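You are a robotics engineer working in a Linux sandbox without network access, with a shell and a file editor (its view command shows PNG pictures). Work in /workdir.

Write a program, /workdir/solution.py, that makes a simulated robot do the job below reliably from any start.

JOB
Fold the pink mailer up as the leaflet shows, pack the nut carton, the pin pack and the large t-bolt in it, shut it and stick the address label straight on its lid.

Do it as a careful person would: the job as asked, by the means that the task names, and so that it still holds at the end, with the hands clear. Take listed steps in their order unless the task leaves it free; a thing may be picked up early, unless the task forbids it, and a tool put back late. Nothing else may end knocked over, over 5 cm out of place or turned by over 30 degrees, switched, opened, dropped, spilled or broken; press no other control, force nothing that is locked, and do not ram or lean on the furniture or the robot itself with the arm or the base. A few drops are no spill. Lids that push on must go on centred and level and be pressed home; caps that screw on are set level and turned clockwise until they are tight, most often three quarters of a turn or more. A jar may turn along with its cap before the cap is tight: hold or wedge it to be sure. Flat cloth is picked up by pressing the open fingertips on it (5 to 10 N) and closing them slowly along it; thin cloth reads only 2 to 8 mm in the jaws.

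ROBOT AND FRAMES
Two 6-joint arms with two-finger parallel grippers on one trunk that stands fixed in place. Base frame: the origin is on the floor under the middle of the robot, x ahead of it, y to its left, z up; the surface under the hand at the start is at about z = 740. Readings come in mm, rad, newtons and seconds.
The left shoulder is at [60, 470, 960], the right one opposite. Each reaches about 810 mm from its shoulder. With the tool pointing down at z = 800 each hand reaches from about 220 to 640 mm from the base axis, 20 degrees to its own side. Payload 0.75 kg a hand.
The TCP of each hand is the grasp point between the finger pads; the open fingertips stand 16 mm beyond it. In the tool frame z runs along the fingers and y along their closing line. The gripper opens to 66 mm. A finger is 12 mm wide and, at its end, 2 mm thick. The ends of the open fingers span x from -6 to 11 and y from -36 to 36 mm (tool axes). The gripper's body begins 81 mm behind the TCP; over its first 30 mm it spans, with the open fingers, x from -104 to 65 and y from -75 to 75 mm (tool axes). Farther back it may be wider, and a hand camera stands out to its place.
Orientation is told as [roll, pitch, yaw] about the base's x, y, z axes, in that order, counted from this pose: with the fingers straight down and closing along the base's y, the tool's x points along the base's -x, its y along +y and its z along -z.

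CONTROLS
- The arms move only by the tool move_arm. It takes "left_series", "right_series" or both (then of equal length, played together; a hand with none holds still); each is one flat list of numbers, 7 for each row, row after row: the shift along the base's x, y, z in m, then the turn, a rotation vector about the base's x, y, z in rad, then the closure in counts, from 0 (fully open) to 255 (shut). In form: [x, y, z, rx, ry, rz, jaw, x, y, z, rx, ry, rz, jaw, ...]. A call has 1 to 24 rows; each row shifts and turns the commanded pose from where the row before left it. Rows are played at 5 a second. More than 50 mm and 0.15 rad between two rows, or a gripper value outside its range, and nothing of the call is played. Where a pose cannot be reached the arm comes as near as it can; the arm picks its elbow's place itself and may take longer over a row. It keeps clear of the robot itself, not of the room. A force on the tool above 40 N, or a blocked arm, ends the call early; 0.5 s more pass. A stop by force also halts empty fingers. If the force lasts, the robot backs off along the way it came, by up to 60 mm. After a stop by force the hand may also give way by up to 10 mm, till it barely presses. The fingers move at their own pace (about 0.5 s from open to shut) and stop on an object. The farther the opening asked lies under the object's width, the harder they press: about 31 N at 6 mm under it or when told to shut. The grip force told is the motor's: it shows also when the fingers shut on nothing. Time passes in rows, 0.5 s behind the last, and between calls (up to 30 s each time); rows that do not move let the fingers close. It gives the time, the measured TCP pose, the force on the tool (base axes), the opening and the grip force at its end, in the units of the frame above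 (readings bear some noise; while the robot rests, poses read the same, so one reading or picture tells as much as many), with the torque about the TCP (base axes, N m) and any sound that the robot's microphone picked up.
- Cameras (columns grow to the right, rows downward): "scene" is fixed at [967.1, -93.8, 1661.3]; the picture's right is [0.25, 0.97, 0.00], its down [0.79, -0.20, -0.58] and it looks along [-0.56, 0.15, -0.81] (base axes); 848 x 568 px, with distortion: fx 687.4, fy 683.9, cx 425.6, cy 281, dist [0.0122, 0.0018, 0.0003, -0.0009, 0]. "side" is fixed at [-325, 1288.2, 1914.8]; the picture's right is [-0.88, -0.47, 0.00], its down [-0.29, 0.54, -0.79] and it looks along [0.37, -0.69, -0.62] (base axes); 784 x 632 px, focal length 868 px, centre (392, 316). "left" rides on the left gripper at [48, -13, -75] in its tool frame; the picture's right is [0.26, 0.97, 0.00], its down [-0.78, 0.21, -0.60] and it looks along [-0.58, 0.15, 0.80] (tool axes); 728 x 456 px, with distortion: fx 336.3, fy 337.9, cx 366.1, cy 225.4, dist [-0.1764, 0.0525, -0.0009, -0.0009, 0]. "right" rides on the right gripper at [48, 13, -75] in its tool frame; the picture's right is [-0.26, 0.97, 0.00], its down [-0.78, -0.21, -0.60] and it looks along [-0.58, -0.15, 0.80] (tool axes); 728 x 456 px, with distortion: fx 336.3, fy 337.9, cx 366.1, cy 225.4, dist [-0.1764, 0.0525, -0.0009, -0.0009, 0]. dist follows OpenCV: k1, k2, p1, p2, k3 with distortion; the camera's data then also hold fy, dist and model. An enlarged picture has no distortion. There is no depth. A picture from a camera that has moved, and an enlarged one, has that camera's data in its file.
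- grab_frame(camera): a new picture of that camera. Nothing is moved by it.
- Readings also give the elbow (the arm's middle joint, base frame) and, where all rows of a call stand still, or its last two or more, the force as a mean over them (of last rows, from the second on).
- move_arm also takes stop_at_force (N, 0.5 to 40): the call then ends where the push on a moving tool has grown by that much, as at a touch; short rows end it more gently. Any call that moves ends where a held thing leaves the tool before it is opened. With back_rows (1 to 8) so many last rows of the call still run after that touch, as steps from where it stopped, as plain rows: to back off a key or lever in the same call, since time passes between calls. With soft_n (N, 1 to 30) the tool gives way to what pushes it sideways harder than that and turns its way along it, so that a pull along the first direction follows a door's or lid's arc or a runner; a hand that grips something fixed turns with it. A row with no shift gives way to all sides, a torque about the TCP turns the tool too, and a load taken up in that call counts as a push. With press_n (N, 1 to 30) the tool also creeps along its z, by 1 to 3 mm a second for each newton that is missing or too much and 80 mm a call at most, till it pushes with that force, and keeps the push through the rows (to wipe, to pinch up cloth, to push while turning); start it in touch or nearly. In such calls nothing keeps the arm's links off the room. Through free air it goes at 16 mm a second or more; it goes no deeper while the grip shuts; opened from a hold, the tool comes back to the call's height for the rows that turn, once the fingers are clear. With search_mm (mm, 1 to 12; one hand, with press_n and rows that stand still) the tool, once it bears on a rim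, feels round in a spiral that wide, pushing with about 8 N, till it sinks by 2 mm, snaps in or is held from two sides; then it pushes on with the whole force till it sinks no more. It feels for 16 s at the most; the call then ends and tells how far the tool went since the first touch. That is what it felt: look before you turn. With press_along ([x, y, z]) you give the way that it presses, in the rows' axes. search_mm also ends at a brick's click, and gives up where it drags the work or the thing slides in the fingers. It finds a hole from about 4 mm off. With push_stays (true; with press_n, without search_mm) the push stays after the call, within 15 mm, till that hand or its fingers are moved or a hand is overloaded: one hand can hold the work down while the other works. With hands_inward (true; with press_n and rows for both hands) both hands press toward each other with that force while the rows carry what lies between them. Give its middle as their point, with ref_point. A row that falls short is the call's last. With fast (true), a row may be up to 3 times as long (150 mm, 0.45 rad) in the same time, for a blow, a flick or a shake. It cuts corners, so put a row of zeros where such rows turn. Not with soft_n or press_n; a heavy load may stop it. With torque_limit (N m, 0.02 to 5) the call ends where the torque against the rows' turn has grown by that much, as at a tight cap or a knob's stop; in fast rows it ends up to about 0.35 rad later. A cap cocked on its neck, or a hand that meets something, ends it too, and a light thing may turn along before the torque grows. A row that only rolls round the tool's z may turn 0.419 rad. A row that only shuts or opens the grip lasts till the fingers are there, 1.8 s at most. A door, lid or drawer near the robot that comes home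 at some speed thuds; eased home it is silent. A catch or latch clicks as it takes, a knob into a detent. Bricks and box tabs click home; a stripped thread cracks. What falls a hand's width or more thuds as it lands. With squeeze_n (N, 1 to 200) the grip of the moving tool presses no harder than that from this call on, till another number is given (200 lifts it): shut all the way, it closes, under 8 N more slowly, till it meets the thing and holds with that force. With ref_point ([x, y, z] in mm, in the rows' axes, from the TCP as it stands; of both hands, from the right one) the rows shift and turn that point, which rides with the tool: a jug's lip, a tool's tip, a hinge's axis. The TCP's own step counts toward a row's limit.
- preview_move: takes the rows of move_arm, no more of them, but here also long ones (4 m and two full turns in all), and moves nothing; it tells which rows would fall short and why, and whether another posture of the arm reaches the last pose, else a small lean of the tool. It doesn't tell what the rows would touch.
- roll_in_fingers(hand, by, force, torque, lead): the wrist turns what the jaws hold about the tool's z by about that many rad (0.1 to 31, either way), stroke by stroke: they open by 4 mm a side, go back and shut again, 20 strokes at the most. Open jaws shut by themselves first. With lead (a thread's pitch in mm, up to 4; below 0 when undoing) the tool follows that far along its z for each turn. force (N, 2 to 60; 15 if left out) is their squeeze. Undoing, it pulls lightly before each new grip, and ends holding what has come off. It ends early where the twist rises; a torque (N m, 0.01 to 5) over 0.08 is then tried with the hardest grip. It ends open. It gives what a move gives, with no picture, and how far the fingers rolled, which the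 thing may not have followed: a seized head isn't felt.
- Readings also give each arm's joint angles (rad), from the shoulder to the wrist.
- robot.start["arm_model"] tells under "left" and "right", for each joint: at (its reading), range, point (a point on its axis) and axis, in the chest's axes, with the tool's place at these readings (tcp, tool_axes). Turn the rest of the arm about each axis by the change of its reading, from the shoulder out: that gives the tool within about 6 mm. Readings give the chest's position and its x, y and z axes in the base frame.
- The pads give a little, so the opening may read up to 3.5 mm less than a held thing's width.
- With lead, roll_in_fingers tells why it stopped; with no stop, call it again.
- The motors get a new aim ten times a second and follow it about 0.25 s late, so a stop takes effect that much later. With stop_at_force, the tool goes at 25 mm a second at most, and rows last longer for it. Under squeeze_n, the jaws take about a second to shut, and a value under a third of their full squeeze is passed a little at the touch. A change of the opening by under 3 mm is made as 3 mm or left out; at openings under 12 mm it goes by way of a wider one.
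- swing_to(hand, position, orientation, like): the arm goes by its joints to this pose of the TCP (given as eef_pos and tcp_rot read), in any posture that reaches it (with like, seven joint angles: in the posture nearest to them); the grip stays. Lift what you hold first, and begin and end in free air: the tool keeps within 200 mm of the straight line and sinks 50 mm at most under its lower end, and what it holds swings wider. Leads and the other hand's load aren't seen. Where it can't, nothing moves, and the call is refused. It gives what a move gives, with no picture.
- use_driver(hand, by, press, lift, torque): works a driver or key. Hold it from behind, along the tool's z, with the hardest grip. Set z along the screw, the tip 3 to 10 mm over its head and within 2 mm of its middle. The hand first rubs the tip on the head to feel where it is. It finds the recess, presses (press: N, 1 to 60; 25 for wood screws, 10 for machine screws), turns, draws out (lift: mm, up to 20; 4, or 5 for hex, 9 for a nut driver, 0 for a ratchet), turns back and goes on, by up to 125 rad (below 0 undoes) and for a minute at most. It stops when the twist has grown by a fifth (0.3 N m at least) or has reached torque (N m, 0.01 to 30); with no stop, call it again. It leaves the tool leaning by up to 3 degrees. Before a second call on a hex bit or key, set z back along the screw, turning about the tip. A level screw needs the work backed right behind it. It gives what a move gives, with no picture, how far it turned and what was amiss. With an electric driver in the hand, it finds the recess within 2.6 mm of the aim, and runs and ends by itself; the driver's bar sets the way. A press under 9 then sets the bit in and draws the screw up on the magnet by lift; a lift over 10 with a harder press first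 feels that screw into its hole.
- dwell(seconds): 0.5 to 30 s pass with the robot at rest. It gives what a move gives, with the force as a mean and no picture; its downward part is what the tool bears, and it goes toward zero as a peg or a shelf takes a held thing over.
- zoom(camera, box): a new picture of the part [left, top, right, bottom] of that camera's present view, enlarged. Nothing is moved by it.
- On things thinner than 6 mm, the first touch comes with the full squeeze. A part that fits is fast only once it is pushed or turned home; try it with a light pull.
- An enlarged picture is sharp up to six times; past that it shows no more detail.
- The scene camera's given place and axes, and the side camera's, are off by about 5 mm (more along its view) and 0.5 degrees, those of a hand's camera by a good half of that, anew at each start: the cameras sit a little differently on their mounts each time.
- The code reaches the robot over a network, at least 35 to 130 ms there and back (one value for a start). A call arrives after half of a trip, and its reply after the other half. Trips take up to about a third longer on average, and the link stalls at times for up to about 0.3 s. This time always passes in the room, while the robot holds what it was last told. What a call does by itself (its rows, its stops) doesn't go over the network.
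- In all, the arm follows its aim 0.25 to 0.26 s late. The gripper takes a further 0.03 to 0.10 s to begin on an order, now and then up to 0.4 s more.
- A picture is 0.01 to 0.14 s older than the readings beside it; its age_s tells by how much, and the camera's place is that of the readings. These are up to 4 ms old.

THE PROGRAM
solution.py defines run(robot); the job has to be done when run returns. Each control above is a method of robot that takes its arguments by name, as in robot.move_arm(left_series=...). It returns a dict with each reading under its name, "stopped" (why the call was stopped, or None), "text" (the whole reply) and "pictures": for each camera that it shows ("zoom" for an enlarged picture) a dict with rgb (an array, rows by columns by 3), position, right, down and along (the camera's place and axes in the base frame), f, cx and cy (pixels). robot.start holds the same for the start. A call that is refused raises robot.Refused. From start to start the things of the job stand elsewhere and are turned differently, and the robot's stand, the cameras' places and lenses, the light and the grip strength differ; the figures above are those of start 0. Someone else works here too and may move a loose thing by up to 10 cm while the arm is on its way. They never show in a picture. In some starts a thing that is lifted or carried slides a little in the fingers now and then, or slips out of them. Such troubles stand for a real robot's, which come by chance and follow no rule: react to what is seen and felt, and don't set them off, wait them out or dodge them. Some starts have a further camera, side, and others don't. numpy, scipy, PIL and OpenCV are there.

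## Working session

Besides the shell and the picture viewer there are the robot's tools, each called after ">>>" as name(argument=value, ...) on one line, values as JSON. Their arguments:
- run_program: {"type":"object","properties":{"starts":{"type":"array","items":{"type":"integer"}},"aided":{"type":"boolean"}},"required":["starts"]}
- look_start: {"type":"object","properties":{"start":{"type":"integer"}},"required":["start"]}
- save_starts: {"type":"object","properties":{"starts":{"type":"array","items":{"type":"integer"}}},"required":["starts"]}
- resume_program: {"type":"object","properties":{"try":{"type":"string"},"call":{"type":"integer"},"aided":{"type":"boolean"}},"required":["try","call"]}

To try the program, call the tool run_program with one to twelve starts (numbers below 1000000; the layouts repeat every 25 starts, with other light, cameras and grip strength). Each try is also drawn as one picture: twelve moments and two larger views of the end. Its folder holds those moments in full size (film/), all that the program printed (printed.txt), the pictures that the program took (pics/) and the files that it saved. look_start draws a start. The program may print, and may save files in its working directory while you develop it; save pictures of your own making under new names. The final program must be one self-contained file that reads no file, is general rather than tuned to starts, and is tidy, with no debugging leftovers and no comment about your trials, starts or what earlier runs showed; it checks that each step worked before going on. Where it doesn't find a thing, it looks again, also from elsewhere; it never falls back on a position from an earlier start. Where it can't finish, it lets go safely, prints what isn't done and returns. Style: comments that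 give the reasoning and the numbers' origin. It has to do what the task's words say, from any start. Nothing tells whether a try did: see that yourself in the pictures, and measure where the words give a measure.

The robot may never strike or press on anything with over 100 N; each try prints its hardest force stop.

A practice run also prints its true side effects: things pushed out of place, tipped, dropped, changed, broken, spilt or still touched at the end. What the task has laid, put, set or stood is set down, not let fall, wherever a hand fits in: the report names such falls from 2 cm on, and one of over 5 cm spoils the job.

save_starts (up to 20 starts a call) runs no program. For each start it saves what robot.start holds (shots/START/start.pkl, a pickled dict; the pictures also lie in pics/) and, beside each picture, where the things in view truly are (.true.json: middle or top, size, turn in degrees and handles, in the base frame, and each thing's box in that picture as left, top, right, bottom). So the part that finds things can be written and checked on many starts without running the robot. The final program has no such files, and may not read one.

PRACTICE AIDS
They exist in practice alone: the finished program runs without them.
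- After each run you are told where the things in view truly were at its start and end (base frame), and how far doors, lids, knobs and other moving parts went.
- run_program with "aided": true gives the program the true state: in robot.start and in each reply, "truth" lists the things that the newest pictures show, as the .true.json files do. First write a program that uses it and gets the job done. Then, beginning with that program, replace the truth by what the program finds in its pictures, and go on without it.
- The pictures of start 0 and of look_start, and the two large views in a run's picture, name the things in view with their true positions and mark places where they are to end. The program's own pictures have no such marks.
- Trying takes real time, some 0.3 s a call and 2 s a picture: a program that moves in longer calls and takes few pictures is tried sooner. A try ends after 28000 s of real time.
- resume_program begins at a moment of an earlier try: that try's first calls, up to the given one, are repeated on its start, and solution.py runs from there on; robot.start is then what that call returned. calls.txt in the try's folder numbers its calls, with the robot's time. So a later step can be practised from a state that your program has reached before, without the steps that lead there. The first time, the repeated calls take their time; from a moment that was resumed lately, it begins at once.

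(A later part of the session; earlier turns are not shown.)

```bash
cd /workdir; sed -n 1,300p src/f_fold.py
```

```text
# ---------------------------------------------------------------------------------------------
# Folding.
# ---------------------------------------------------------------------------------------------
def leaning_axes(lean, closing):
    """Tool axes with the hand's body leaning over by the level vector `lean` (its length in rad)."""
    return tool_axes(-turn(cross(UP, lean)) @ UP, closing)


def axes_across(closing, sideways, flip):
    """Tool axes for fingers that close exactly along `closing` and point as far down as that lets
    them, then swung by `sideways` about that line. flip (+1 or -1) is one of the two ways round."""
    closing = unit(closing)
    level = unit(cross(UP, closing))
    return tool_axes(cross(level, closing) * np.cos(sideways) - level * np.sin(sideways), flip * closing)


def finger_way(point, axes, finger, opening, order=None, push=(0, 0, 0)):
    """The waypoint that sets the lower corner of one fingertip (+1 or -1 along the tool's y) at a point."""
    corner = axes[:, 1] * finger * opening / 2 - axes[:, 0] * 5.5 * np.clip(axes[2, 0] / 0.05, -1, 1)
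    return Way(point - corner, axes, jaw_for(opening if order is None else order), push, cross(corner, push))


def pair_way(first, second, sideways, flip, order=None, push=(0, 0, 0)):
    """The waypoint that sets the two fingertips at two points."""
    opening = np.linalg.norm(first - second)
    return Way((first + second) / 2, axes_across(first - second, sideways, flip),
               jaw_for(opening if order is None else order), push)


def backed_off(way, by):
    return Way(way.tip + by * UP, way.axes, way.jaw)


def swings(most, step=0.2):
    """Options (cost, (sideways, flip)) for axes_across; upright is cheapest."""
    return [(s * s, (s, flip)) for s in np.arange(-most, most + 0.01, step) for flip in (1, -1)]


def on_own_side(*spots):
    return {hand: [(u, v * s) for u, v in spots] for hand, s in SIDE.items()}


class Press:
    """Holds the mailer by pressing shut fingertips on the flat card, at one of the spots (u, v) that
    are given for the hand that holds."""

    def __init__(self, mailer, spots, force=20):
        self.mailer, self.spots, self.force, self.touched = mailer, spots, force, []

    def options(self, hand):
        return [(0.15 * i + 0.6 * lean ** 2 + 0.2 * bearing ** 2, (spot, lean, bearing, yaw))
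                for i, spot in enumerate(self.spots[hand]) for lean in (0.15, 0.35, 0.55, 0.75)
                for bearing in (-0.9, -0.45, 0, 0.45, 0.9) for yaw in np.arange(8) * np.pi / 4]

    def stroke(self, hand, option):
        spot, lean, bearing, yaw = option
        point = self.mailer.frame(*spot, CARD)
        toward = about_z(bearing) @ unit((shoulder(hand) - point) * (1, 1, 0))
        way = finger_way(point, leaning_axes(lean * toward, about_z(yaw) @ toward), 0, 0)
        return [backed_off(way, 40), way]

    def take(self, rig, hand, way):
        rig.move({hand: backed_off(way, 6)}, step=15)
        rig.settle([hand], 2.5, 1)
        rig.move({hand: [way, Way(push=-self.force * UP)]}, step=4, free=False, rest=1)

    def release(self, rig, hand):
        way = rig[hand].goal
        rig.move({hand: [Way(), backed_off(way, 8)]}, step=4, free=False)
        rig.move({hand: backed_off(way, 40)})


class Pinch:
    """Holds the mailer by pinching a standing panel at one of the spots (u, v) and pressing it down."""
    force = 12

    def __init__(self, mailer, name, spots, opening=30, touched=(), centre=None):
        self.mailer, self.name, self.spots, self.opening = mailer, name, spots, opening
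        self.touched, self.centre = [name, *touched], centre

    def options(self, hand):
        return [(0.15 * i + 0.6 * cost, (spot, swing)) for i, spot in enumerate(self.spots) for cost, swing in swings(0.8, 0.1)]

    def stroke(self, hand, option):
        spot, swing = option
        normal = self.mailer.placing(self.name)[0][:, 2]
        way = Way(self.mailer.point(self.name, flat(spot)), axes_across(normal, *swing), jaw_for(self.opening))
        return [backed_off(way, by) for by in (55, 36, 18, 0)]

    def take(self, rig, hand, way):
        rig.move({hand: way}, step=12, squeeze_n=30)
        rig.settle([hand], 1.5, 2)
        rig.move({hand: [Way(jaw=SHUT)] * 5}, free=False)
        bear(rig, hand, way.tip if self.centre is None else self.centre, self.force)

    def release(self, rig, hand):
        let_go(rig, hand, self.opening)


def with_holder(rig, hands, mailer, name, options, stroke, hold, angles, touched=()):
    """Plans a stroke of one of the hands that takes a panel through the given angles, sets the other
    hand on the mailer and brings the first to the stroke's start. Gives that hand and its option."""
    card, rest = mailer.cloud(), mailer.cloud([*family(name), *hold.touched, *touched])
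    swept = np.vstack([mailer.bent({name: a}).cloud(hold.touched) for a in angles])
    grips = {h: Stroke(rig, h, hold.options(h), functools.partial(hold.stroke, h), swept) for h in map(other_hand, hands)}
    hand, work, grip = best_pair(rig, [Stroke(rig, h, options, stroke, rest) for h in hands], grips, name)
    holder = other_hand(hand)
    if min(p.gap_to_arm(posed_now(rig[hand])) for p in grip.poses) < 30:
        go_home(rig, hand, card)
    travel(rig, holder, grip.poses[0].q, grip.poses[0].way.jaw, card)
    hold.take(rig, holder, grip.poses[-1].way)
    travel(rig, hand, work.poses[0].q, work.poses[0].way.jaw, card)
    return hand, work.option


class Crease:
    """Places in the plane across a crease that lies on the table, at a distance `along` it."""

    def __init__(self, mailer, name, along=0.0):
        _, point, out, _ = PANELS[name]
        self.out = mailer.frame.way(*out, 0)
        self.line = cross(UP, self.out)
        self.origin = mailer.frame(flat(point)) + along * self.line

    def ray(self, angle):
        return self.out * np.cos(rad(angle)) + UP * np.sin(rad(angle))

    def at(self, angle, radius):
        return self.origin + radius * self.ray(angle)


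def felt_height(rig, hand, point, way):
    """Presses the fingertip that a waypoint has at a point down there, and tells how much too high it reads."""
    rig.move({hand: [backed_off(way, 5), way]}, step=8, free=False, rest=2)
    tip, axes = rig[hand].pose()
    rig.move({hand: backed_off(way, 6)}, step=8, free=False)
    return (tip + axes @ way.axes.T @ (point - way.tip) - point)[2]


def pinch_lift(rig, mailer, name, length, places, behind, end, squeeze):
    """Raises a panel that lies flat. One finger presses the card down just behind the crease, the
    other closes on the cut edge, and the hand rolls over the first with the edge stuck to the second."""
    press = min(1.8 * squeeze, 19.5) * -UP

    def ways(option, shift=np.zeros(3), level=0.0):
        along, (sideways, flip) = option
        crease = Crease(mailer, name, along)
        pivot = crease.at(0, -behind) + CARD / 2 * UP

        def way(tilt, opening, order=None, push=(0, 0, 0)):
            return finger_way(pivot + shift, axes_across(crease.ray(tilt + level), sideways, flip), -flip, opening, order, push)

        # The outer finger stands a card's thickness lower, and bears 4 N.
        tilt, order = -np.degrees(CARD / 66), length + behind - 15
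        rest, standing, closed = way(tilt, 66), way(tilt, 66, 66, press), way(tilt, length + behind, order, press)
        for w in standing, closed:
            w.push, w.twist = w.push - 4 * UP, w.twist + cross(33 * crease.out, -4 * UP)
        lift = []
        for angle in np.r_[0, 2, np.arange(5, end + 1, 5)]:
            edge = crease.at(angle, length) - pivot
            tilt, span = np.degrees(np.arctan2(edge[2], edge @ crease.out)) - 0.7, np.linalg.norm(edge)
            lift.append(way(tilt, span, order, press))
        release = [way(tilt, span + 4, None, press)] * 3 + [way(tilt, span + 4), backed_off(way(tilt, span + 4), 12)]
        return [backed_off(rest, 45), backed_off(rest, 5)], [rest, standing], [closed] * 5, lift, release

    def stroke(option):
        land, down, _, lift, release = ways(option)
        return [land[0], down[0], lift[len(lift) // 2], release[-1]]

    # Swung farther over, a fingertip meets the edge with its very corner only, and rides over it.
    options = [(0.1 * i + 5 * cost, (along, swing)) for i, along in enumerate(places) for cost, swing in swings(0.5, 0.1)
               if Crease(mailer, name, along).at(0, 66)[0] > rig.room.edge + 12]
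    card = mailer.cloud()
    hand, plan = best_hand(rig, SIDE, options, stroke, mailer.cloud(leave_out=[name]), name)
    along, swing = plan.option
    crease = Crease(mailer, name, along)
    go_home(rig, other_hand(hand), card)
    travel(rig, hand, plan.poses[0].q, OPEN, card)
    rig.move({hand: backed_off(plan.poses[1].way, 12)}, step=12, squeeze_n=squeeze)
    # Both fingers have to bear, which takes a hand that is level to a degree. So each feels its ground first.
    outer, inner = (felt_height(rig, hand, point, finger_way(point, axes_across(crease.ray(-5 * finger), *swing), finger * swing[1], 66,
                                                             push=-12 * UP))
                    for finger, point in ((1, crease.at(0, 40) + CARD / 2 * UP), (-1, crease.at(0, -behind - 2) + CARD / 2 * UP)))
    rig.check(max(abs(outer), abs(inner)) < 7, f'the {name} does not lie where it should')
    for shift in (0, 2, 4):
        land, down, close, lift, release = ways(plan.option, shift * crease.out + inner * UP, np.degrees((outer - inner) / 66))
        rig.move({hand: land[1]}, step=12)
        rig.settle([hand])
        rig.move({hand: down}, step=3, free=False, rest=1)
        rig.move({hand: close}, free=False)
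        if not rig.real or rig[hand].opening > length + behind - 8:
            break
        # The outer finger stood on the card and has missed its edge.
        rig.move({hand: [Way(), backed_off(close[0], 6), land[1]]}, step=4, free=False, rest=2)
    else:
        raise Trouble(f'the fingers miss the edge of the {name}')
    rig.move({hand: lift}, step=4, free=False, rest=5)
    rig.move({hand: release}, step=6, free=False)
    rig.move({hand: backed_off(release[-1], 60)})


def sweep(rig, mailer, name, places, hold, path, angles, turn_at, seconds):
    """Pushes a raised panel over with the inner face of the trailing finger. path(crease) gives
    (place of that fingertip, opening, lean of the hand, push)."""
    def ways(option):
        along, (sideways, flip) = option
        crease = Crease(mailer, name, along)
        return [finger_way(point, axes_across(crease.ray(-lean), sideways, flip), flip, opening, push=push)
                for point, opening, lean, push in path(crease)]

    def stroke(option):
        way = ways(option)
        return [backed_off(way[0], 45), *way[::3], backed_off(way[-1], 30)]

    options = [(0.1 * i + 2 * cost, (along, swing)) for i, along in enumerate(places) for cost, swing in swings(0.6)]
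    hand, option = with_holder(rig, SIDE, mailer, name, options, stroke, hold, angles)
    way = ways(option)
    rig.move({hand: way[0]}, step=12)
    rig.settle([hand], 1.5, 2)
    rig.move({hand: way[1:turn_at]}, step=12, free=False)
    if seconds:
        rig.wait(seconds)
    rig.move({hand: way[turn_at:]}, step=16, free=False)
    rig.move({hand: backed_off(way[-1], 45)})
    hold.release(rig, other_hand(hand))


def fold_over(rig, mailer, name, length, places, spots, end, seconds, inset=12):
    """Folds a raised panel right over, since a crease keeps only about half of its bend."""
    start = mailer.angles[name]
    depth = min(inset, length * np.sin(rad(start)) - 3)

    def path(crease):
        yield crease.at(start, length) - depth * UP + 7 * crease.out, 66, 10, np.zeros(3)
        for a in np.r_[start, start, start + 3, np.linspace(start + 8, 90, 9)]:
            yield (crease.at(a, length) - np.interp(a, (start, 70), (depth, inset)) * UP, np.interp(a, (50, 90), (66, 30)),
                   np.interp(a, (50, 90), (10, 3)), -np.interp(a, (15, 30, 70), (5.5, 4, 1)) * crease.out)
        for a in np.linspace(100, end, 8):
            yield (crease.at(a, length - inset) + np.interp(a, (120, 180), (0, CARD * 1.5)) * UP, 24, 3,
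                   np.interp(a, (160, 178), (length / 25, 4)) * crease.ray(a + 90))
        for a in np.linspace(end, 75, 6):
            yield crease.at(a, length - inset) + CARD * 1.5 * UP, np.interp(a, (75, 110), (36, 24)), 3, np.zeros(3)

    sweep(rig, mailer, name, places, Press(mailer, spots), path, np.linspace(start, end, 5), 21, seconds)


def fold_front(rig, mailer):
    """Held for some seconds, a crease keeps 0.59 of its bend. This one has to keep 86 to 91 degrees, or
    the side walls cannot be rolled in. If it came out short before, it is folded that much farther."""
    angle = mailer.angles['front']
    end = 150 + (min(88 - angle, 6) / 0.59 if angle > 70 else 0)
    fold_over(rig, mailer, 'front', 58.3, (-35, 35, -55, 55, -70, 70), on_own_side((22, 20), (22, 50)), end, 8)


def fold_back_ear(rig, side, mailer):
    # A side wall holds down only the ear next to it.
    spots = on_own_side((80, 20), (30, 20), (30, 50))
    spots[side] += on_own_side((30, 110), (-30, 125))[side]
    fold_over(rig, mailer, side + ' back ear', 49, (0,), spots, 178, 0.5, inset=10)


def fold_front_ear(rig, hand, mailer):
    """One finger stays outside the standing front wall while the other swings round the corner and
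    pinches the ear against the wall's inside."""
    s, name = SIDE[hand], hand + ' front ear'
    mailer = mailer.bent({'front': 82})

    def place(inward, beyond):
        return mailer.point('front', (-53.5 - 31, s * (83.7 + beyond), CARD / 2 + inward))

    behind = 40 * np.sin(rad(min(mailer.angles[name], 0))) - 23
    pairs = [((behind, 30), (-22, -32)), ((0, 30), (-20, -28)), ((18, 22), (-16, -26)), ((28, 6), (-12, -26)),
             ((27, -11), (-7, -26)), ((17, -23), (-3, -26)), ((8, -26), (-1, -26))]

    def ways(option):
        lean, flip = option
        level = [pair_way(place(*a), place(*b), 0, flip) for a, b in pairs]
        return [Way(w.tip, turn(cross(UP, lean * mailer.frame.way(0, s, 0))) @ w.axes, w.jaw) for w in level]

    def stroke(option):
        way = ways(option)
        return [backed_off(way[0], 45), *way[::2], backed_off(way[-1], 45)]

    hold = Pinch(mailer.bent({'front': 80}), 'front', [(-101, -v * s) for v in (44, 54)], 24)
    options = [(lean + 4 * lean ** 2, (lean, flip)) for lean in (0, 0.1, 0.2, 0.3, 0.4) for flip in (1, -1)]
    way = ways(with_holder(rig, [hand], mailer, name, options, stroke, hold, (0, 90))[1])
    rig.move({hand: way[0]}, step=15, squeeze_n=20)
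    rig.move({hand: way[1:] + [Way(jaw=SHUT)] * 5}, step=14, free=False)
    rig.move({hand: way[-1:1:-1]}, step=16, free=False)
    rig.move({hand: backed_off(way[2], 45)})
    hold.release(rig, other_hand(hand))


def ear_way(mailer, hand, angle, lean, flip, jaw=SHUT):
    """The waypoint for a grip on a back ear with the back wall at an angle; lean is toward the front."""
    name = hand + ' back ear'
    point = mailer.bent({'back': angle}).point(name, flat((53.5 + 40, SIDE[hand] * (83.7 + 22))))
    return Way(point, axes_across(mailer.frame.way(0, 1, 0), rad(lean), flip), jaw)
```

```bash
cd /workdir; sed -n 301,600p src/f_fold.py
```

```text
def raise_back(rig, hand, mailer, keep=False):
    """Takes the back wall up by its ear, till it stays half up or, with `keep`, till the hand holds it
    upright. The hand has to turn with the wall and cannot turn a whole right angle, so it takes the
    wall part of the way, lets it set and grips anew."""
    def ways(option):
        first, last, flip = option
        start = mailer.angles['back']
        return [ear_way(mailer, hand, start + by, first + by, flip) for by in np.linspace(0, last - first, 9)]

    def stroke(option):
        way = ways(option)
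        return [Way(way[0].tip - 55 * way[0].axes[:, 2], way[0].axes, jaw_for(26)), *way[::2]]

    hold, holder = Press(mailer, on_own_side((-10, 110), (-10, 30), (-25, 130))), other_hand(hand)
    for stage in range(6):
        rest = 90 - mailer.angles['back']
        spans = {rest} if keep and rest < 56 else {min(span, rest) for span in (64, 52, 42)}
        options = [(0.05 * (max(spans) - span) + (span < rest) + 0.02 * abs(50 - last), (last - span, last, flip))
                   for span in spans for last in (60, 54, 44, 34) for flip in (1, -1) if last - span > -15]
        if stage == 0:
            option = with_holder(rig, [hand], mailer, 'back', options, stroke, hold, (90 - rest, 60, 90))[1]
        else:
            _, plan = best_hand(rig, [hand], options, stroke, mailer.cloud(family('back')), 'back', [posed_now(rig[holder])])
            travel(rig, hand, plan.poses[0].q, plan.poses[0].way.jaw, mailer.cloud())
            option = plan.option
        way, span = ways(option), option[1] - option[0]
        rig.move({hand: Way(way[0].tip, way[0].axes, jaw_for(26))}, step=14, squeeze_n=40)
        rig.settle([hand], 1.2, 2)
        rig.move({hand: [Way(jaw=SHUT)] * 5}, free=False)
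        rig.move({hand: way[1:]}, step=14, free=False)
        if keep and span > rest - 0.1:
            bear(rig, hand, mailer.frame(45, 40 * SIDE[hand], 0), 10)
            hold.release(rig, holder)
            return mailer.bent({'back': 86})
        # A crease takes its set in some seconds. Led back, the wall does not snap out of the fingers.
        rig.wait(6)
        kept = 0.52 * (90 - rest + span)
        back = ear_way(mailer, hand, kept + 8, option[1] - 0.92 * kept + 8, option[2])
        rig.move({hand: [w for w, a in zip(way, np.linspace(90 - rest, 90 - rest + span, 9)) if a > kept + 8][::-1] + [back]},
                 step=14, free=False)
        let_go(rig, hand, away=-55 * back.axes[:, 2])
        mailer = survey(rig, mailer.bent({'back': kept}), {'back': (0, 75)}, [hand], twice=False)
        # Below some 35 degrees the lid would tip the blank over backward.
        if not keep and mailer.angles['back'] > 39:
            return hold.release(rig, holder)
    raise Trouble('the back wall does not stay up')


def form_box(rig, hand, mailer):
    """One hand holds the back wall up while the other rolls its side in and then holds that."""
    other = other_hand(hand)
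    mailer = close_side(rig, other, survey(rig, raise_back(rig, hand, mailer, keep=True), STANDING, [other]), True)
    let_go(rig, hand)
    close_side(rig, hand, survey(rig, mailer, STANDING, [hand]), False)
    for each in SIDE:
        let_go(rig, each)


STANDING = {'back': (75, 93), 'lid': (-12, 3)}


def right_back(rig, holder, mailer):
    """A side closes only on a back wall at 83 to 90 degrees. Leaning out, the wall holds its ear too high;
    leaning in, it is in the way itself. The hand that holds it is moved to put that right."""
    if 83 < mailer.angles['back'] < 89.5:
        return mailer
    way, crease = rig[holder].goal, Crease(mailer, 'back')
    bend = turn(rad(mailer.angles['back'] - 86) * crease.line)
    rig.move({holder: Way(crease.origin + bend @ (way.tip - crease.origin), bend @ way.axes, None, way.push, way.twist)}, free=False, rest=2)
    return mailer.bent({'back': 86})


def finished_side(side):
    return dict.fromkeys(['front', 'back'] + [f'{side} {part}' for part in ('front ear', 'back ear', 'outer', 'top', 'inner')], 90)


def bear(rig, hand, point, force):
    """Makes a hand that grips the mailer press it on the table, with the load centred at the point."""
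    push = -force * UP
    rig.move({hand: Way(push=push, twist=cross(point - rig[hand].goal.tip, push))}, free=False, rest=2)


class Side(Crease):
    """A side in cross-section: the outer wall, the 5 mm wide top and the inner wall."""

    def __init__(self, mailer, hand):
        super().__init__(mailer, hand + ' outer', 18 * SIDE[hand])
        self.mailer, self.hand = mailer, hand
        self.outer, self.top, self.inner = (mailer.angles[f'{hand} {part}'] for part in ('outer', 'top', 'inner'))

    def on_inner(self, outer, top, inner, length):
        """A point on the outside of the inner wall."""
        slope = outer + top + inner
        return self.at(outer, 57.5) + 5 * self.ray(outer + top) + length * self.ray(slope) + CARD / 2 * self.ray(slope - 90)

    def way(self, swing, finger, point, opening, lean, order=None, push=(0, 0, 0)):
        """finger is 1 for the outer one and -1 for the inner one; the hand leans outward."""
        return finger_way(point, axes_across(self.ray(-lean), *swing), finger * swing[1], opening, order, push)

    def begin(self, rig, stroke):
        """Chooses a swing for the stroke and brings the hand to its start."""
        hand = self.hand
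        card = self.mailer.cloud(family(hand + ' outer') + [hand + ' front ear', hand + ' back ear'])
        _, plan = best_hand(rig, [hand], swings(0.4, 0.1), stroke, card, hand + ' wall', [posed_now(rig[other_hand(hand)])])
        travel(rig, hand, plan.poses[0].q, plan.poses[0].way.jaw, self.mailer.cloud())
        return plan.option


def stand_side(rig, hand, mailer):
    """Lifts a side by its raised edge, pinches it and holds it upright till it stays half up."""
    side = Side(mailer, hand)
    edge = side.on_inner(side.outer, side.top, side.inner, 57)

    def ways(swing):
        lift = [side.way(swing, 1, edge - min(12, edge[2] - TABLE - 4) * UP + 7 * side.out, 66, 15)]
        lift += [side.way(swing, 1, side.on_inner(side.outer + (32 - side.outer) * t, 5 * t, side.inner + (45 - side.inner) * t, 57) - 13 * UP,
                          66, 15 - 5 * t, push=-(4.5 - 3 * t) * side.out) for t in np.linspace(0, 1, 9)]
        grip = [side.way(swing, 1, side.on_inner(32, 5, 45, 44), opening, 8) for opening in (44, 22, CARD)] + [Way(jaw=SHUT)] * 4
        stand = [side.way(swing, 1, side.on_inner(a, 0, np.interp(a, (32, 90), (50, 3)), 43), CARD, np.interp(a, (32, 90), (8, 0)), 0)
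                 for a in np.linspace(38, 90, 8)]
        leave = [side.way(swing, 1, side.on_inner(*at), opening, lean) for *at, opening, lean in
                 ((84, 0, 3, 43, 24, 0), (70, 0, 8, 48, 40, 4), (50, 0, 15, 58, 40, 8))]
        return lift, grip, stand, leave + [backed_off(leave[-1], 35)]

    def stroke(swing):
        lift, _, stand, leave = ways(swing)
        return [backed_off(lift[0], 60), lift[0], lift[-1], stand[-1], leave[-1]]

    lift, grip, stand, leave = ways(side.begin(rig, stroke))
    rig.move({hand: lift[0]}, step=12, squeeze_n=10)
    rig.settle([hand], 1.5, 2)
    rig.move({hand: lift[1:] + grip}, step=12, free=False)
    rig.move({hand: stand}, step=12, free=False)
    rig.wait(6)
    rig.move({hand: leave}, step=20, free=False)


def roll_side(rig, hand, mailer):
    """Pushes a side that stands half up against the ears and rolls its inner wall in over them.
    The tabs reach their slots only if the first of the two creases at the top takes most of its right
    angle. A push far from them bends the second one, so the finger keeps close till the first is bent."""
    side, near = Side(mailer, hand), 11
    sprung = side.top + side.inner > 85

    def ways(swing):
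        if sprung:
            # It was rolled before and has sprung back. The outer finger stands it up again.
            roll = [side.way(swing, 1, side.at(outer, 51) + side.ray(outer - 90), opening, 25)
                    for outer, opening in ((side.outer - 4, 46), (70, 36), (90, 30))]
            come = [Way(roll[0].tip + 12 * side.out + z * UP, roll[0].axes, roll[0].jaw) for z in (55, 4)]
        else:
            edge = side.on_inner(side.outer - 4, 0, 15, 57)
            come = [side.way(swing, -1, edge + 20 * side.out + z * UP, 40, 12) for z in (30, TABLE + 72 - edge[2])]
            roll = [side.way(swing, -1, side.on_inner(outer, 3, 22, near), 40, lean) for outer, lean in ((75, 16), (90, 20))]
        for top, bend, length, lean in ((12, 36, near, 22), (27, 38, near, 24), (42, 40, near, 24), (57, 40, near, 24),
                                        (72, 40, near, 24), (85, 40, near, 24), *[(90, 45, near, 24)] * 6,
                                        (90, 52, 17, 18), (90, 58, 24, 11), (90, 62, 32, 4))[4 * sprung:]:
            point, fold = side.on_inner(90, top, bend, length), top + bend
            opening = ((side.origin - point) @ side.out + CARD / 2 + np.interp(fold, (45, 90), (20, 0))) / np.cos(rad(lean))
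            # A crease yields to about 75 N mm. Past the level, the outer finger takes the sideways part.
            normal = 75 / (length + 5) * side.ray(180 + fold)
            push = normal[2] * UP + min(normal @ side.out, -1.5) * side.out
            roll.append(side.way(swing, -1, point, opening, lean, push=push))
        return come, roll

    def stroke(swing):
        come, roll = ways(swing)
        return [*come, *roll[:7:2], *roll[-5::2]]

    swing = side.begin(rig, stroke)
    come, roll = ways(swing)
    rig.move({hand: come[1]}, step=15, squeeze_n=40)
    rig.settle([hand], 1.5, 2)
    clicks = rig.clicks
    rig.move({hand: roll[:-3]}, step=10, free=False)
    rig.move({hand: roll[-3:]}, step=10, free=False)
    if snap_tabs(rig, side, swing, clicks):
        return True
    # The hand leaves as it came, so that the side springs back no faster than it.
    rig.move({hand: [Way(w.tip + 3 * UP, w.axes, w.jaw) for w in roll[-1:-4:-1]]
              + [side.way(swing, 1, side.at(outer, 50) + 2 * side.out, 44, 22) for outer in (88, 70, 48)]}, step=12, free=False)
    rig.move({hand: Way(rig[hand].goal.tip + 10 * side.out + 60 * UP)})
    return False


def right_front(rig, hand, mailer):
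    """A crease stays where it is put within some 14 degrees, and the front wall is left leaning out
    by the work on its ears. They then stand too high for the side to close, so it is pushed upright."""
    def ways(option):
        v, lean, roll = option
        axes = leaning_axes(lean * mailer.frame.way(0, SIDE[hand], 0), mailer.frame.way(1, 0, 0)) @ about_z(roll)
        way = Way(mailer.frame(-70, v * SIDE[hand], 48), axes, SHUT)
        edge = mailer.frame([(-54.3, by, 58.3) for by in range(-84, 85, 3)])
        way.tip += mailer.frame.way(hand_gap(way, edge) / 0.93, 0, 0)
        return [Way(way.tip + mailer.frame.way(*by), axes, SHUT) for by in ((-28, 0, 50), (-28, 0, 0), (5, 0, 0))]

    options = [(0.01 * (60 - v) + lean ** 2, (v, lean, roll)) for v in (60, 40) for lean in (0, 0.2, 0.4, 0.6)
               for roll in np.arange(4) * np.pi / 2]
    _, plan = best_hand(rig, [hand], options, ways, mailer.cloud(family('front')), 'front', [posed_now(rig[other_hand(hand)])])
    above, behind, home = ways(plan.option)
    travel(rig, hand, plan.poses[0].q, SHUT, mailer.cloud())
    rig.move({hand: behind}, step=15)
    rig.move({hand: [home, Way(), Way(), between(home, behind, 0.5), above]}, step=8, free=False)


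def close_side(rig, hand, mailer, first):
    """Stands a side up and rolls it in, and gives the mailer as it is then. The other hand holds the
    back wall if this is the first side, and else the side that is closed."""
    outer, top, inner = (f'{hand} {part}' for part in ('outer', 'top', 'inner'))
    front_is_up = not first
    for _ in range(8):
        try:
            if mailer.angles[outer] < 33:
                stand_side(rig, hand, mailer)
                mailer = mailer.bent({outer: 46, top: 2, inner: 21})
            else:
                if first:
                    mailer = right_back(rig, other_hand(hand), mailer)
                if not front_is_up:
                    right_front(rig, hand, mailer)
                mailer, before, front_is_up = mailer.bent({'front': 88, outer: 51, top: 42, inner: 65}), mailer, False
                if roll_side(rig, hand, before):
                    return mailer.bent({**finished_side(hand), 'back': 87})
        except Trouble as trouble:
            if not rig.real:
                raise
            print(f'closing the {hand} side: {trouble}')
            withdraw(rig, [hand])
        mailer = survey(rig, mailer, {outer: (-3, 75), inner: (-6, 105), **STANDING}, [hand])
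    raise Trouble(f'the {hand} side does not close')


def snap_tabs(rig, side, swing, clicks):
    """Pinches the double wall shut and lets the fingers slide down it. The outer wall stands on the base,
    so only the inner one is dragged along, till its two tabs click into their slots."""
    hand, arm = side.hand, rig[side.hand]

    def way(height, opening, order=None, push=0):
        return side.way(swing, 1, side.at(90, height) + CARD / 2 * side.out, opening, 0, order, push * UP)

    for height, squeeze in ((27, 12), (21, 12), (21, 18), (24, 10)):
        # The tabs scrape over the base on their way, and jam under the least load. So the hand rather pulls up.
        rig.move({hand: [way(height, 20), way(height, 14, push=2)] + [way(height, 8, 0, 3)] * 7}, step=6, free=False, squeeze_n=40)
        # Shut, the double wall reads 5.5 mm.
        if not rig.real or arm.opening < 7.5:
            rig.move({hand: [way(22, 6.6, 10)] + [Way(jaw=SHUT)] * 7}, step=6, free=False, squeeze_n=squeeze)
            rig.move({hand: [way(z, 6.6, 0, -1.2 * squeeze) for z in (22, 12)]}, step=2, free=False, rest=2)
        if rig.clicks - clicks >= 2:
            rig.move({hand: [Way(push=-10 * UP)] * 3}, free=False, squeeze_n=30)
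            bear(rig, hand, side.mailer.frame(-10, 55 * SIDE[hand], 0), 10)
            return True
        rig.move({hand: [Way()] * 2 + [Way(jaw=jaw_for(20))] * 3}, free=False)
    return False


def let_go(rig, hand, opening=26, away=55 * UP):
    way = rig[hand].goal
    rig.move({hand: [Way(), Way(), Way(jaw=jaw_for(opening))]}, free=False, rest=3)
    rig.move({hand: Way(way.tip + away)}, step=15)


def withdraw(rig, hands=SIDE):
    """After trouble: lets go and lifts the hands off the work."""
    for hand in hands:
        arm = rig[hand]
        arm.load = NO_LOAD
        if arm.goal.tip[2] < TABLE + 190:
            try:
                let_go(rig, hand, min(arm.opening + 14, 66), 60 * unit(UP - arm.goal.axes[:, 2]))
            except Trouble as trouble:
                print(trouble)
```

```bash
cd /workdir; cat src/e_things.py
```

```text
# ---------------------------------------------------------------------------------------------
# Seeing the other things. Each is a few blocks with a colour, measured on pictures of it. It is
# searched for in a view from above, and then moved till it covers its colours in the pictures.
# ---------------------------------------------------------------------------------------------
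def block_corners(low, high):
    return np.array([(x, y, z) for x in (low[0], high[0]) for y in (low[1], high[1]) for z in (low[2], high[2])], float)


class Thing:
    """parts: (colour or None for any, low corner, high corner), from the middle of the thing's foot.
    A later part hides an earlier one."""

    def __init__(self, name, *parts):
        self.name = name
        self.parts = [(colour, block_corners(low, high)) for colour, low, high in parts]
        self.rims = np.vstack([block_rims(low, high, 15) for colour, low, high in parts if colour])
        self.middle = (self.rims.min(0) + self.rims.max(0)) / 2


class Item(Thing):
    """It is gripped `balance` from its middle, where it is `waist` wide, with `squeeze` N, and goes
    into the box `place` to the left of the middle."""

    def __init__(self, name, waist, balance, squeeze, place, *parts):
        super().__init__(name, *parts)
        self.waist, self.balance, self.squeeze, self.place = waist, balance, squeeze, place


ITEMS = [Item('nut carton', 30, 0, 8, 0, ('blue', (-39, -15, 0), (39, 15, 17)), (None, (-34, -12, 17), (34, 12, 17))),
         Item('pin pack', 20, 3, 8, -43, ('yellow', (-35, -10, 0), (27, 10, 17)), ('grey', (28, -10, 2), (35, 10, 17)),
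              (None, (-28, -5, 18), (27, 5, 18))),
         Item('large t-bolt', 16, 9, 25, 42, ('steel', (-45, -7.5, 6), (35, 7.5, 10)), ('steel', (35, -17, 1), (45, 17, 15)))]
BOARD = Thing('board', ('brown', (-60, -95, 0), (60, 95, 12)), (None, (-42, -82, 12), (42, 82, 12)))
# The origin of the feeder lies under the middle of the label's free end.
FEEDER = Thing('label', ('grey', (23, -59, 0), (143, 59, 65)), ('dark', (34, -58, 75), (138, 58, 75)),
               ('white', (0, -30, 75), (80, 30, 75)), (None, (5, -26, 75), (76, 26, 75)))

CELL = 2.5
CELLS = np.stack(np.meshgrid(np.arange(130, 760, CELL), np.arange(-720, 720, CELL), indexing='ij'), -1)


def on_cells(z):
    return np.dstack([CELLS, np.full(CELLS.shape[:2], z)])


class View:
    """A picture from a hand. For each colour it holds 1 where a pixel has it, -1 where it has not, and
    0 where the fingers are or, if the corners of the box's mouth are given, outside that."""

    def __init__(self, camera, mouth=None):
        self.camera = camera = camera.plain()
        self.scale = camera.focal[0] / (camera.place[2] - TABLE)
        light, magenta, blue = colours(camera.rgb, 1.0).transpose(2, 0, 1)
        free = camera.unhidden()
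        if mouth is not None:
            free &= cv2.fillConvexPoly(0 * free, convex(camera.project(mouth)), 1, shift=4)

        def above(values, limit, span):
            return np.clip((values - limit) / span, -1, 1)

        def square(mm):
            return np.ones((int(mm * self.scale) | 1,) * 2, np.uint8)

        # Wood has blue at about -0.48 and grey things within 0.16 of 0. The board is 0.11 more magenta
        # than the table, and it and the feeder are 0.5 to 1.1 darker than the brightest thing nearby.
        plain = np.minimum(above(-magenta, -0.22, 0.08), above(magenta, -0.27, 0.08))
        grey = np.minimum(plain, above(-np.abs(blue - 0.04), -0.28, 0.1))
        wood = np.minimum(plain, above(-blue, 0.24, 0.1))
        shade = cv2.dilate(light, square(90)) - light
        table = np.median(np.append(magenta[(wood > 0.5) & (shade < 0.3) & (free > 0)], -0.08))
        brown = above((magenta - table) / 0.11 + shade / 0.8, 1.1, 0.4)
        # The white panel on the carton, inside its blue rim, must not pass for steel.
        carton = above(blue, 0.28, 0.12)
        steel = np.minimum(grey, above(light, 3.9, 0.3))
        if mouth is not None:
            # In the box steel mirrors the pink walls, but it is paler than they are.
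            card = np.median(np.append(magenta[(magenta > 0.2) & (free > 0)], 0.37))
            steel = np.minimum(above(card - cv2.blur(magenta, square(4).shape), 0.09, 0.05), above(magenta, -0.2, 0.08))
        steel = np.minimum(steel, -cv2.morphologyEx(carton, cv2.MORPH_CLOSE, square(30)))
        self.colours = {name: (free * values).astype(np.float32) for name, values in dict(
            blue=carton, yellow=above(-magenta, 0.27, 0.08), grey=grey,
            steel=steel, brown=np.minimum(wood, brown), wood=wood,
            white=np.minimum(grey, above(-shade, -0.42, 0.2)), dark=np.minimum(grey, above(shade, 0.42, 0.2))).items()}

    def from_above(self, colour, z):
        points = on_cells(z)
        return np.nan_to_num(sample(self.colours[colour], self.camera.project(points)))

    def match(self, thing, frame):
        """Square millimetres of the thing that have its colours less those that have not, and all of them."""
        parts = [self.camera.project(frame(corners)) for _, corners in thing.parts]
        low = np.floor(np.vstack(parts).min(0)).clip(-400, 1200).astype(int)
        high = np.ceil(np.vstack(parts).max(0)).clip(-400, 1200).astype(int) + 1
        mask = np.zeros((high - low)[::-1], np.uint8)
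        for i, pixels in enumerate(parts):
            cv2.fillConvexPoly(mask, convex(pixels - low), i + 1, shift=4)
        (x0, y0), (x1, y1) = (np.clip(corner, 0, self.camera.rgb.shape[1::-1]) for corner in (low, high))
        shown, total = mask[y0 - low[1]:y1 - low[1], x0 - low[0]:x1 - low[0]], vec(0, 0)
        for i, (colour, _) in enumerate(thing.parts):
            if colour:
                total[1] += (mask == i + 1).sum()
                if x1 > x0 and y1 > y0:
                    total[0] += self.colours[colour][y0:y1, x0:x1][shown == i + 1].sum()
        return total / self.scale ** 2


def mosaic(views, colour, z):
    layers = [view.from_above(colour, z) for view in views]
    return np.sum(layers, 0) / np.abs(layers).sum(0).clip(1)


def search(thing, views, level, allowed):
    """The best place for a thing among the allowed cells. Its colour counts against it in a rim round
    it, so that large things of the same colour do not pass for it."""
    reach = int(np.linalg.norm(thing.rims[:, :2], axis=1).max() / CELL) + 7
    masks = np.zeros((2 * reach + 1,) * 2, np.uint8)
    for i, (_, corners) in enumerate(thing.parts):
        cv2.fillConvexPoly(masks, convex(corners[:, 1::-1] / CELL + reach), i + 1, shift=4)
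    rim = cv2.dilate(masks, np.ones((13, 13))).astype(bool) & ~cv2.dilate(masks, np.ones((5, 5))).astype(bool)
    patterns = {}
    for i, (colour, _) in enumerate(thing.parts):
        if colour:
            patterns[colour] = patterns.get(colour, 0) + np.float32(masks == i + 1)
    patterns[thing.parts[0][0]] -= np.float32(0.7 * rim * sum(p.sum() for p in patterns.values()) / rim.sum())
    maps = {colour: mosaic(views, colour, level + 1.7 * thing.middle[2]) for colour in patterns}
    best = -np.inf, None
    for yaw in range(0, 360, 10):
        spin = cv2.getRotationMatrix2D((reach, reach), yaw, 1)
        score = sum(cv2.filter2D(maps[colour], -1, cv2.warpAffine(pattern, spin, masks.shape), borderType=cv2.BORDER_CONSTANT)
                    for colour, pattern in patterns.items())
        cell = np.unravel_index(np.where(allowed, score, -np.inf).argmax(), score.shape)
        if score[cell] > best[0]:
            best = score[cell], Frame(*CELLS[cell], rad(yaw), level)
    return best[1]


def refine(thing, views, frame):
    """The thing's frame near a guess, and the share of it that has its colours in the best picture."""
    def varied(x):
        return Frame(*(frame.origin[:2] + x[:2]), frame.yaw + x[2] / 50, frame.origin[2])

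    views = [view for view in views if view.camera.shows(frame(thing.rims)).any()]
    if not views:
        return frame, 0.0
    for step in (4, 1.5):
        frame = varied(climb(lambda x: sum(view.match(thing, varied(x))[0] for view in views), 3, step, 0.2))
    return frame, max(hit / (area + 1) for hit, area in (view.match(thing, frame) for view in views))


def cell_of(points):
    return (points[:, :2] - CELLS[0, 0]) / CELL


def footprint(points):
    cells = np.zeros(CELLS.shape[:2], np.uint8)
    return cv2.fillConvexPoly(cells, convex(cell_of(points)[:, ::-1]), 1, shift=4)


def table_top(views):
    """The cells of the table, as far as the pictures show it. Thin strips of its colour are other things."""
    bare = cv2.morphologyEx(np.uint8(mosaic(views, 'wood', TABLE) > 0.3), cv2.MORPH_OPEN, np.ones((13, 13)))
    _, parts, sizes, _ = cv2.connectedComponentsWithStats(cv2.dilate(bare, np.ones((5, 5))))
    large = (sizes[:, cv2.CC_STAT_AREA] > 0.1 * bare.sum())[parts] & (bare > 0)
    return footprint(CELLS[large]) if large.any() else bare


def find_clutter(views, known):
    """The cells beyond the work where no picture shows bare table, save for the known things: the leaflet."""
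    wood = np.array([view.from_above('wood', TABLE) for view in views])
    bare = cv2.morphologyEx(np.uint8(wood.max(0) > 0.5), cv2.MORPH_OPEN, np.ones((5, 5)))
    taken = (wood.min(0) < -0.5) & (bare == 0) & (CELLS[..., 0] > 480) & (np.abs(CELLS[..., 1]) < 370)
    for points in known:
        taken &= footprint(points) == 0
    return cv2.morphologyEx(np.uint8(taken), cv2.MORPH_OPEN, np.ones((11, 11)))


class Room:
    """All that the hands and the mailer have to keep clear of. frames tells where the things stand."""

    def __init__(self, frames, clutter=np.zeros(CELLS.shape[:2], np.uint8), table=np.uint8(CELLS[..., 0] > 170)):
        self.frames, self.clutter, self.table = frames, clutter, table
        self.edge, end = CELLS[table > 0, 0].min(), CELLS[table > 0, 1].max()
        solids = [frame(thing.rims) for thing, frame in frames.items()]
        # The clutter is taken for a wall on its near side, leaning back less than the leaflet does.
        walls = [(CELLS[column.argmax(), 0, 0] + 0.2 * z, y, TABLE + z) for column, y in zip(clutter.T[::8], CELLS[0, ::8, 1])
                 if column.any() for z in range(0, 300, 30)]
        # A stair rail stands some 130 mm beyond the left end of the table.
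        walls += [(x, end + 110, TABLE + z) for x in range(280, 620, 35) for z in range(40, 330, 35)]
        self.points = np.vstack([PLATE, walls, *solids])
        low = [footprint(points[points[:, 2] < TABLE + 70]) for points in solids]
        self.gaps = [CELL * cv2.distanceTransform(np.uint8(cells == 0), cv2.DIST_L2, 5).clip(max=999)
                     for cells in (sum(low, 0 * clutter), clutter)]

    def having(self, thing, frame):
        return Room({**self.frames, thing: frame}, self.clutter, self.table)

    def without(self, *things):
        return Room({thing: frame for thing, frame in self.frames.items() if thing not in things}, self.clutter, self.table)

    def gap(self, points):
        """How far the points are from the things and the clutter, seen from above."""
        height = points[:, 2:] - TABLE
        return min(gaps[tuple(np.round(cell_of(p)).astype(int).clip(0, np.subtract(gaps.shape, 1)).T)].min()
                   for gaps, p in zip(self.gaps, (points[height[:, 0] < 85], points - height * (0.2, 0, 0))))
```

```bash
cd /workdir; for s in 1 9; do echo "--- $s"; grep -n "fold the flap" runs/059_start$s/log.txt | head -1; awk '/== fold the flap/{f=1} f' runs/059_start$s/log.txt | grep -v "share\|plan" | cut -c1-190 | grep -v "fold_on_lid" | head -60; done
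```

```text
--- 1
131: 644 == fold the flap 1
 644 == fold the flap 1
 669 1337s seen (383.8 -30.1 -10.7) true (382 -27 -10) t0 lid=0/? flap=64/66 sh [0.92, 0.91]
 669 == fold the left wing 1
 691 1378s seen (381.0 -30.8 -10.6) true (379 -28 -10) t0 lid=-1/? lw=37/72 sh [0.92, 0.93]
 691 == fold the left wing 2
 712 1418s seen (378.9 -32.4 -11.0) true (377 -31 -10) t0 lid=-2/? lw=92/95 sh [0.91, 0.93]
 712 == fold the right wing 1
 734 1459s seen (379.0 -29.7 -11.1) true (377 -27 -11) t0 lid=-1/? lw=92/95 rw=89/91 sh [0.9, 0.94]
 734 == lower the lid 1
 737     lower_lid 2185 true (377 -27 -11) t0 back=89 flap=65 lw=95 r dP [-2.1 -0.8 -8.2] F [2. 2. 2.] op 0.0
 740     lower_lid 2186 true (377 -27 -11) t0 front=89 back=91 lid=70 flap=65 lw=95 r dP [ 3.1 -4.6  2.5] F [2. 1. 3.] op 0.0
 742     lower_lid 2187 true (377 -27 -11) t0 front=89 back=91 lid=41 flap=65 lw=95 r dP [ 2.3 -0.6  1.3] F [ 1. -0. -4.] op 0.0
 746 1482s seen (377.9 -30.0 -11.2) true (377 -27 -11) t0 lid=43/? flap=66/65 lw=92/95 sh [0.92, 0.94]
 746 == shut the lid 1
 754     shut_lid 2251 true (377 -27 -11) t0 back=91 lid=42 flap=65 lw=95 l dP [-0.8  0.9 -2.8] F [ 1. -0.  2.] op 54.7
 758     shut_lid 2253 true (377 -27 -11) t0 front=89 back=91 lid=63 flap=125 lw=95 l dP [6.1 3.  5.4] F [-5.  8.  4.] op 35.6
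 760     shut_lid 2254 true (376 -27 -11) t0 front=91 back=91 lid=87 flap=52 l dP [1.3 3.3 1. ] F [ 3. -3. 11.] op 65.9
 763     shut_lid 2256 true (372 -26 -13) t0 front=90 back=91 lid=62 flap=55 l dP [1.2 1.7 2.1] F [ 1.  0. -3.] op 65.9
 770 1527s seen (373.4 -28.4 -13.4) true (372 -26 -13) t0 lid=56/? flap=54/? lw=92/95 sh [0.97, 0.92]
 770 == shut the lid 2
 777     shut_lid 2251 true (372 -26 -13) t0 front=90 back=91 lid=54 flap=55 lw=95 l dP [ 0.3  2.  -4.4] F [ 1. -1.  2.] op 56.9
 781     shut_lid 2253 true (372 -26 -13) t0 front=90 back=90 lid=68 flap=121 lw=95 l dP [4.5 2.3 2.1] F [-5.  6.  2.] op 35.6
 783     shut_lid 2254 true (372 -26 -13) t0 front=89 back=91 lid=91 flap=88 l dP [ 0.1  4.2 -4. ] F [-1.  2. 11.] op 65.9
 786     shut_lid 2256 true (372 -26 -13) t0 front=89 back=91 lid=91 flap=88 l dP [ 1.9  0.9 -0.8] F [ 2.  0. -3.] op 65.5
 792 1568s seen (373.7 -27.2 -13.3) true (372 -26 -13) t0 lid=89/? flap=87/? sh [0.92, 0.94]
 792 == stick the label on 1
 794 located label [ 388. -476.  740.] 28 ([389.0, -475.0, 815.0], 29.0, 0)
 799     stick_label 2342 true (372 -26 -13) t0 front=89 lid=91 lw=95 r dP [-3.2  3.6 -1. ] F [2. 2. 3.] op 50.0
 804     stick_label 2344 true (372 -26 -13) t0 front=89 lid=91 lw=95 r dP [ 4.6 -2.8  4.4] F [-2. -1. -7.] op 50.0
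 807     stick_label 2345 true (372 -26 -13) t0 front=89 lid=91 lw=95 r dP [1.  1.8 1.7] F [-1.  1.  8.] op 2.9
 810     stick_label 2346 true (372 -26 -13) t0 front=89 lid=91 lw=95 r dP [ 0.7 -3.   0. ] F [-1.  1. -4.] op 0.4
 816     stick_label 2350 true (372 -26 -13) t0 front=89 back=91 lid=91 flap=88 r dP [ 0.1 -3.6 -5.2] F [0. 1. 2.] op 0.4
 821     stick_label 2352 true (372 -26 -13) t0 front=89 back=91 lid=91 flap=88 lw=95 r dP [ 2.6 -3.4  3.8] F [-2. -4.  9.] op 0.4
 824     stick_label 2354 true (370 -23 -15) t0 front=89 lid=91 flap=88 r dP [-2.6 -0.9 -5.8] F [-0.  3. -3.] op 15.5
 827     stick_label 2355 true (370 -23 -15) t0 front=89 lid=91 flap=88 lw=95 r dP [-0.5  3.3 -2. ] F [-0. -1. -3.] op 15.5
 831 1630s seen (372.2 -24.4 -15.0) true (370 -23 -15) t0 sh [0.95, 0.93]
 831 == press the label down 1
 849 1674s seen (373.2 -24.5 -14.7) true (371 -22 -14) t0 sh [0.95, 0.95]
--- 9
133: 649 == fold the flap 1
 649 == fold the flap 1
 674 1361s seen (390.8 -21.2 -10.4) true (389 -19 -10) t0 lid=0/? flap=61/65 sh [0.91, 0.84]
 674 == fold the left wing 1
 697 1409s seen (390.2 -22.3 -10.2) true (388 -21 -10) t0 lid=-1/? flap=61/65 lw=39/72 sh [0.91, 0.86]
 697 == fold the left wing 2
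 719 1450s seen (388.7 -26.2 -10.1) true (387 -24 -10) t0 lid=-1/? flap=61/65 lw=38/96 sh [0.92, 0.85]
 719 == fold the left wing 3
 740 1489s seen (386.6 -29.1 -10.1) true (386 -27 -10) t0 lid=-2/? lw=38/99 sh [0.91, 0.83]
 740 == fold the left wing 4
 761 1528s seen (385.8 -28.7 -10.2) true (385 -27 -10) t0 lid=-1/? lw=101/101 sh [0.9, 0.85]
 761 == fold the right wing 1
 783 1566s seen (385.8 -25.7 -10.1) true (384 -24 -10) t0 lid=-2/? rw=91/90 sh [0.91, 0.87]
 783 == lower the lid 1
 787     lower_lid 2185 true (384 -24 -10) t0 back=89 flap=64 lw=101 r dP [-1.8 -1.5 -5.9] F [1. 2. 2.] op 0.0
 790     lower_lid 2186 true (384 -24 -10) t0 front=89 back=91 lid=72 flap=64 lw=101 r dP [ 2.2 -3.6 -0.1] F [2. 0. 3.] op 0.0
 792     lower_lid 2187 true (384 -24 -10) t0 front=89 back=91 lid=42 flap=64 lw=101 r dP [3.2 1.4 2.3] F [ 1.  1. -3.] op 0.0
 797 1596s seen (384.2 -26.6 -10.4) true (384 -24 -10) t0 lid=43/? flap=63/64 sh [0.93, 0.9]
 797 == shut the lid 1
 806     shut_lid 2251 true (384 -24 -10) t0 back=91 lid=48 flap=64 lw=101 l dP [-1.5  1.6 -9.2] F [ 4. -6.  0.] op 54.5
 809     shut_lid 2253 true (391 -24 -14) t0 front=89 back=90 lid=67 flap=109 lw=100 l dP [6.2 4.  6.6] F [-4.  5.  4.] op 35.4
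 811     shut_lid 2254 true (390 -24 -14) t0 front=89 back=91 lid=91 flap=88 l dP [-0.5  5.5 -2.2] F [ 1. -2. 10.] op 66.1
 814     shut_lid 2256 true (390 -24 -14) t0 front=89 back=91 lid=91 flap=88 l dP [1.7 2.  5.4] F [ 0. -0. -4.] op 66.1
 822 1647s seen (390.5 -25.6 -14.1) true (390 -24 -14) t0 lid=91/? flap=85/? sh [0.94, 0.94]
 822 == stick the label on 1
 824 located label [ 359.8 -374.6  740. ] 27 ([359.0, -374.0, 815.0], 27.0, 0)
 828     stick_label 2342 true (390 -24 -14) t0 lw=100 r dP [-1.9 -0.8  1.3] F [0. 0. 2.] op 50.5
 833     stick_label 2344 true (390 -24 -14) t0 lw=100 r dP [ 3.  -2.6  3.5] F [-1. -1. -5.] op 50.5
 836     stick_label 2345 true (390 -24 -14) t0 lw=100 r dP [-0.8  4.2  2.7] F [1. 1. 9.] op 2.6
 839     stick_label 2346 true (390 -24 -14) t0 front=89 lid=91 lw=100 r dP [ 0.  -1.5 -0.4] F [ 0.  2. -4.] op 0.3
 845     stick_label 2350 true (390 -24 -14) t0 front=89 back=91 lid=91 flap=88 r dP [-2.3 -2.6 -8.9] F [-1. -1.  2.] op 0.3
 850     stick_label 2352 true (390 -23 -15) t0 front=89 back=90 lid=91 flap=88 r dP [ 1.3 -4.8  3.1] F [-3. -7.  8.] op 0.3
 853     stick_label 2354 true (390 -21 -15) t0 front=89 back=91 lid=91 flap=88 r dP [-1.4 -4.9 -4.4] F [ 2.  5. -5.] op 16.5
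 856     stick_label 2355 true (390 -21 -15) t0 front=89 lid=91 flap=88 r dP [0.1 1.8 1. ] F [ 1. -1. -5.] op 16.5
 861 1708s seen (391.7 -21.8 -15.0) true (390 -21 -15) t0 sh [0.94, 0.93]
 861 == press the label down 1
 879 1751s seen (392.1 -21.2 -14.9) true (390 -20 -15) t0 sh [0.94, 0.94]
```

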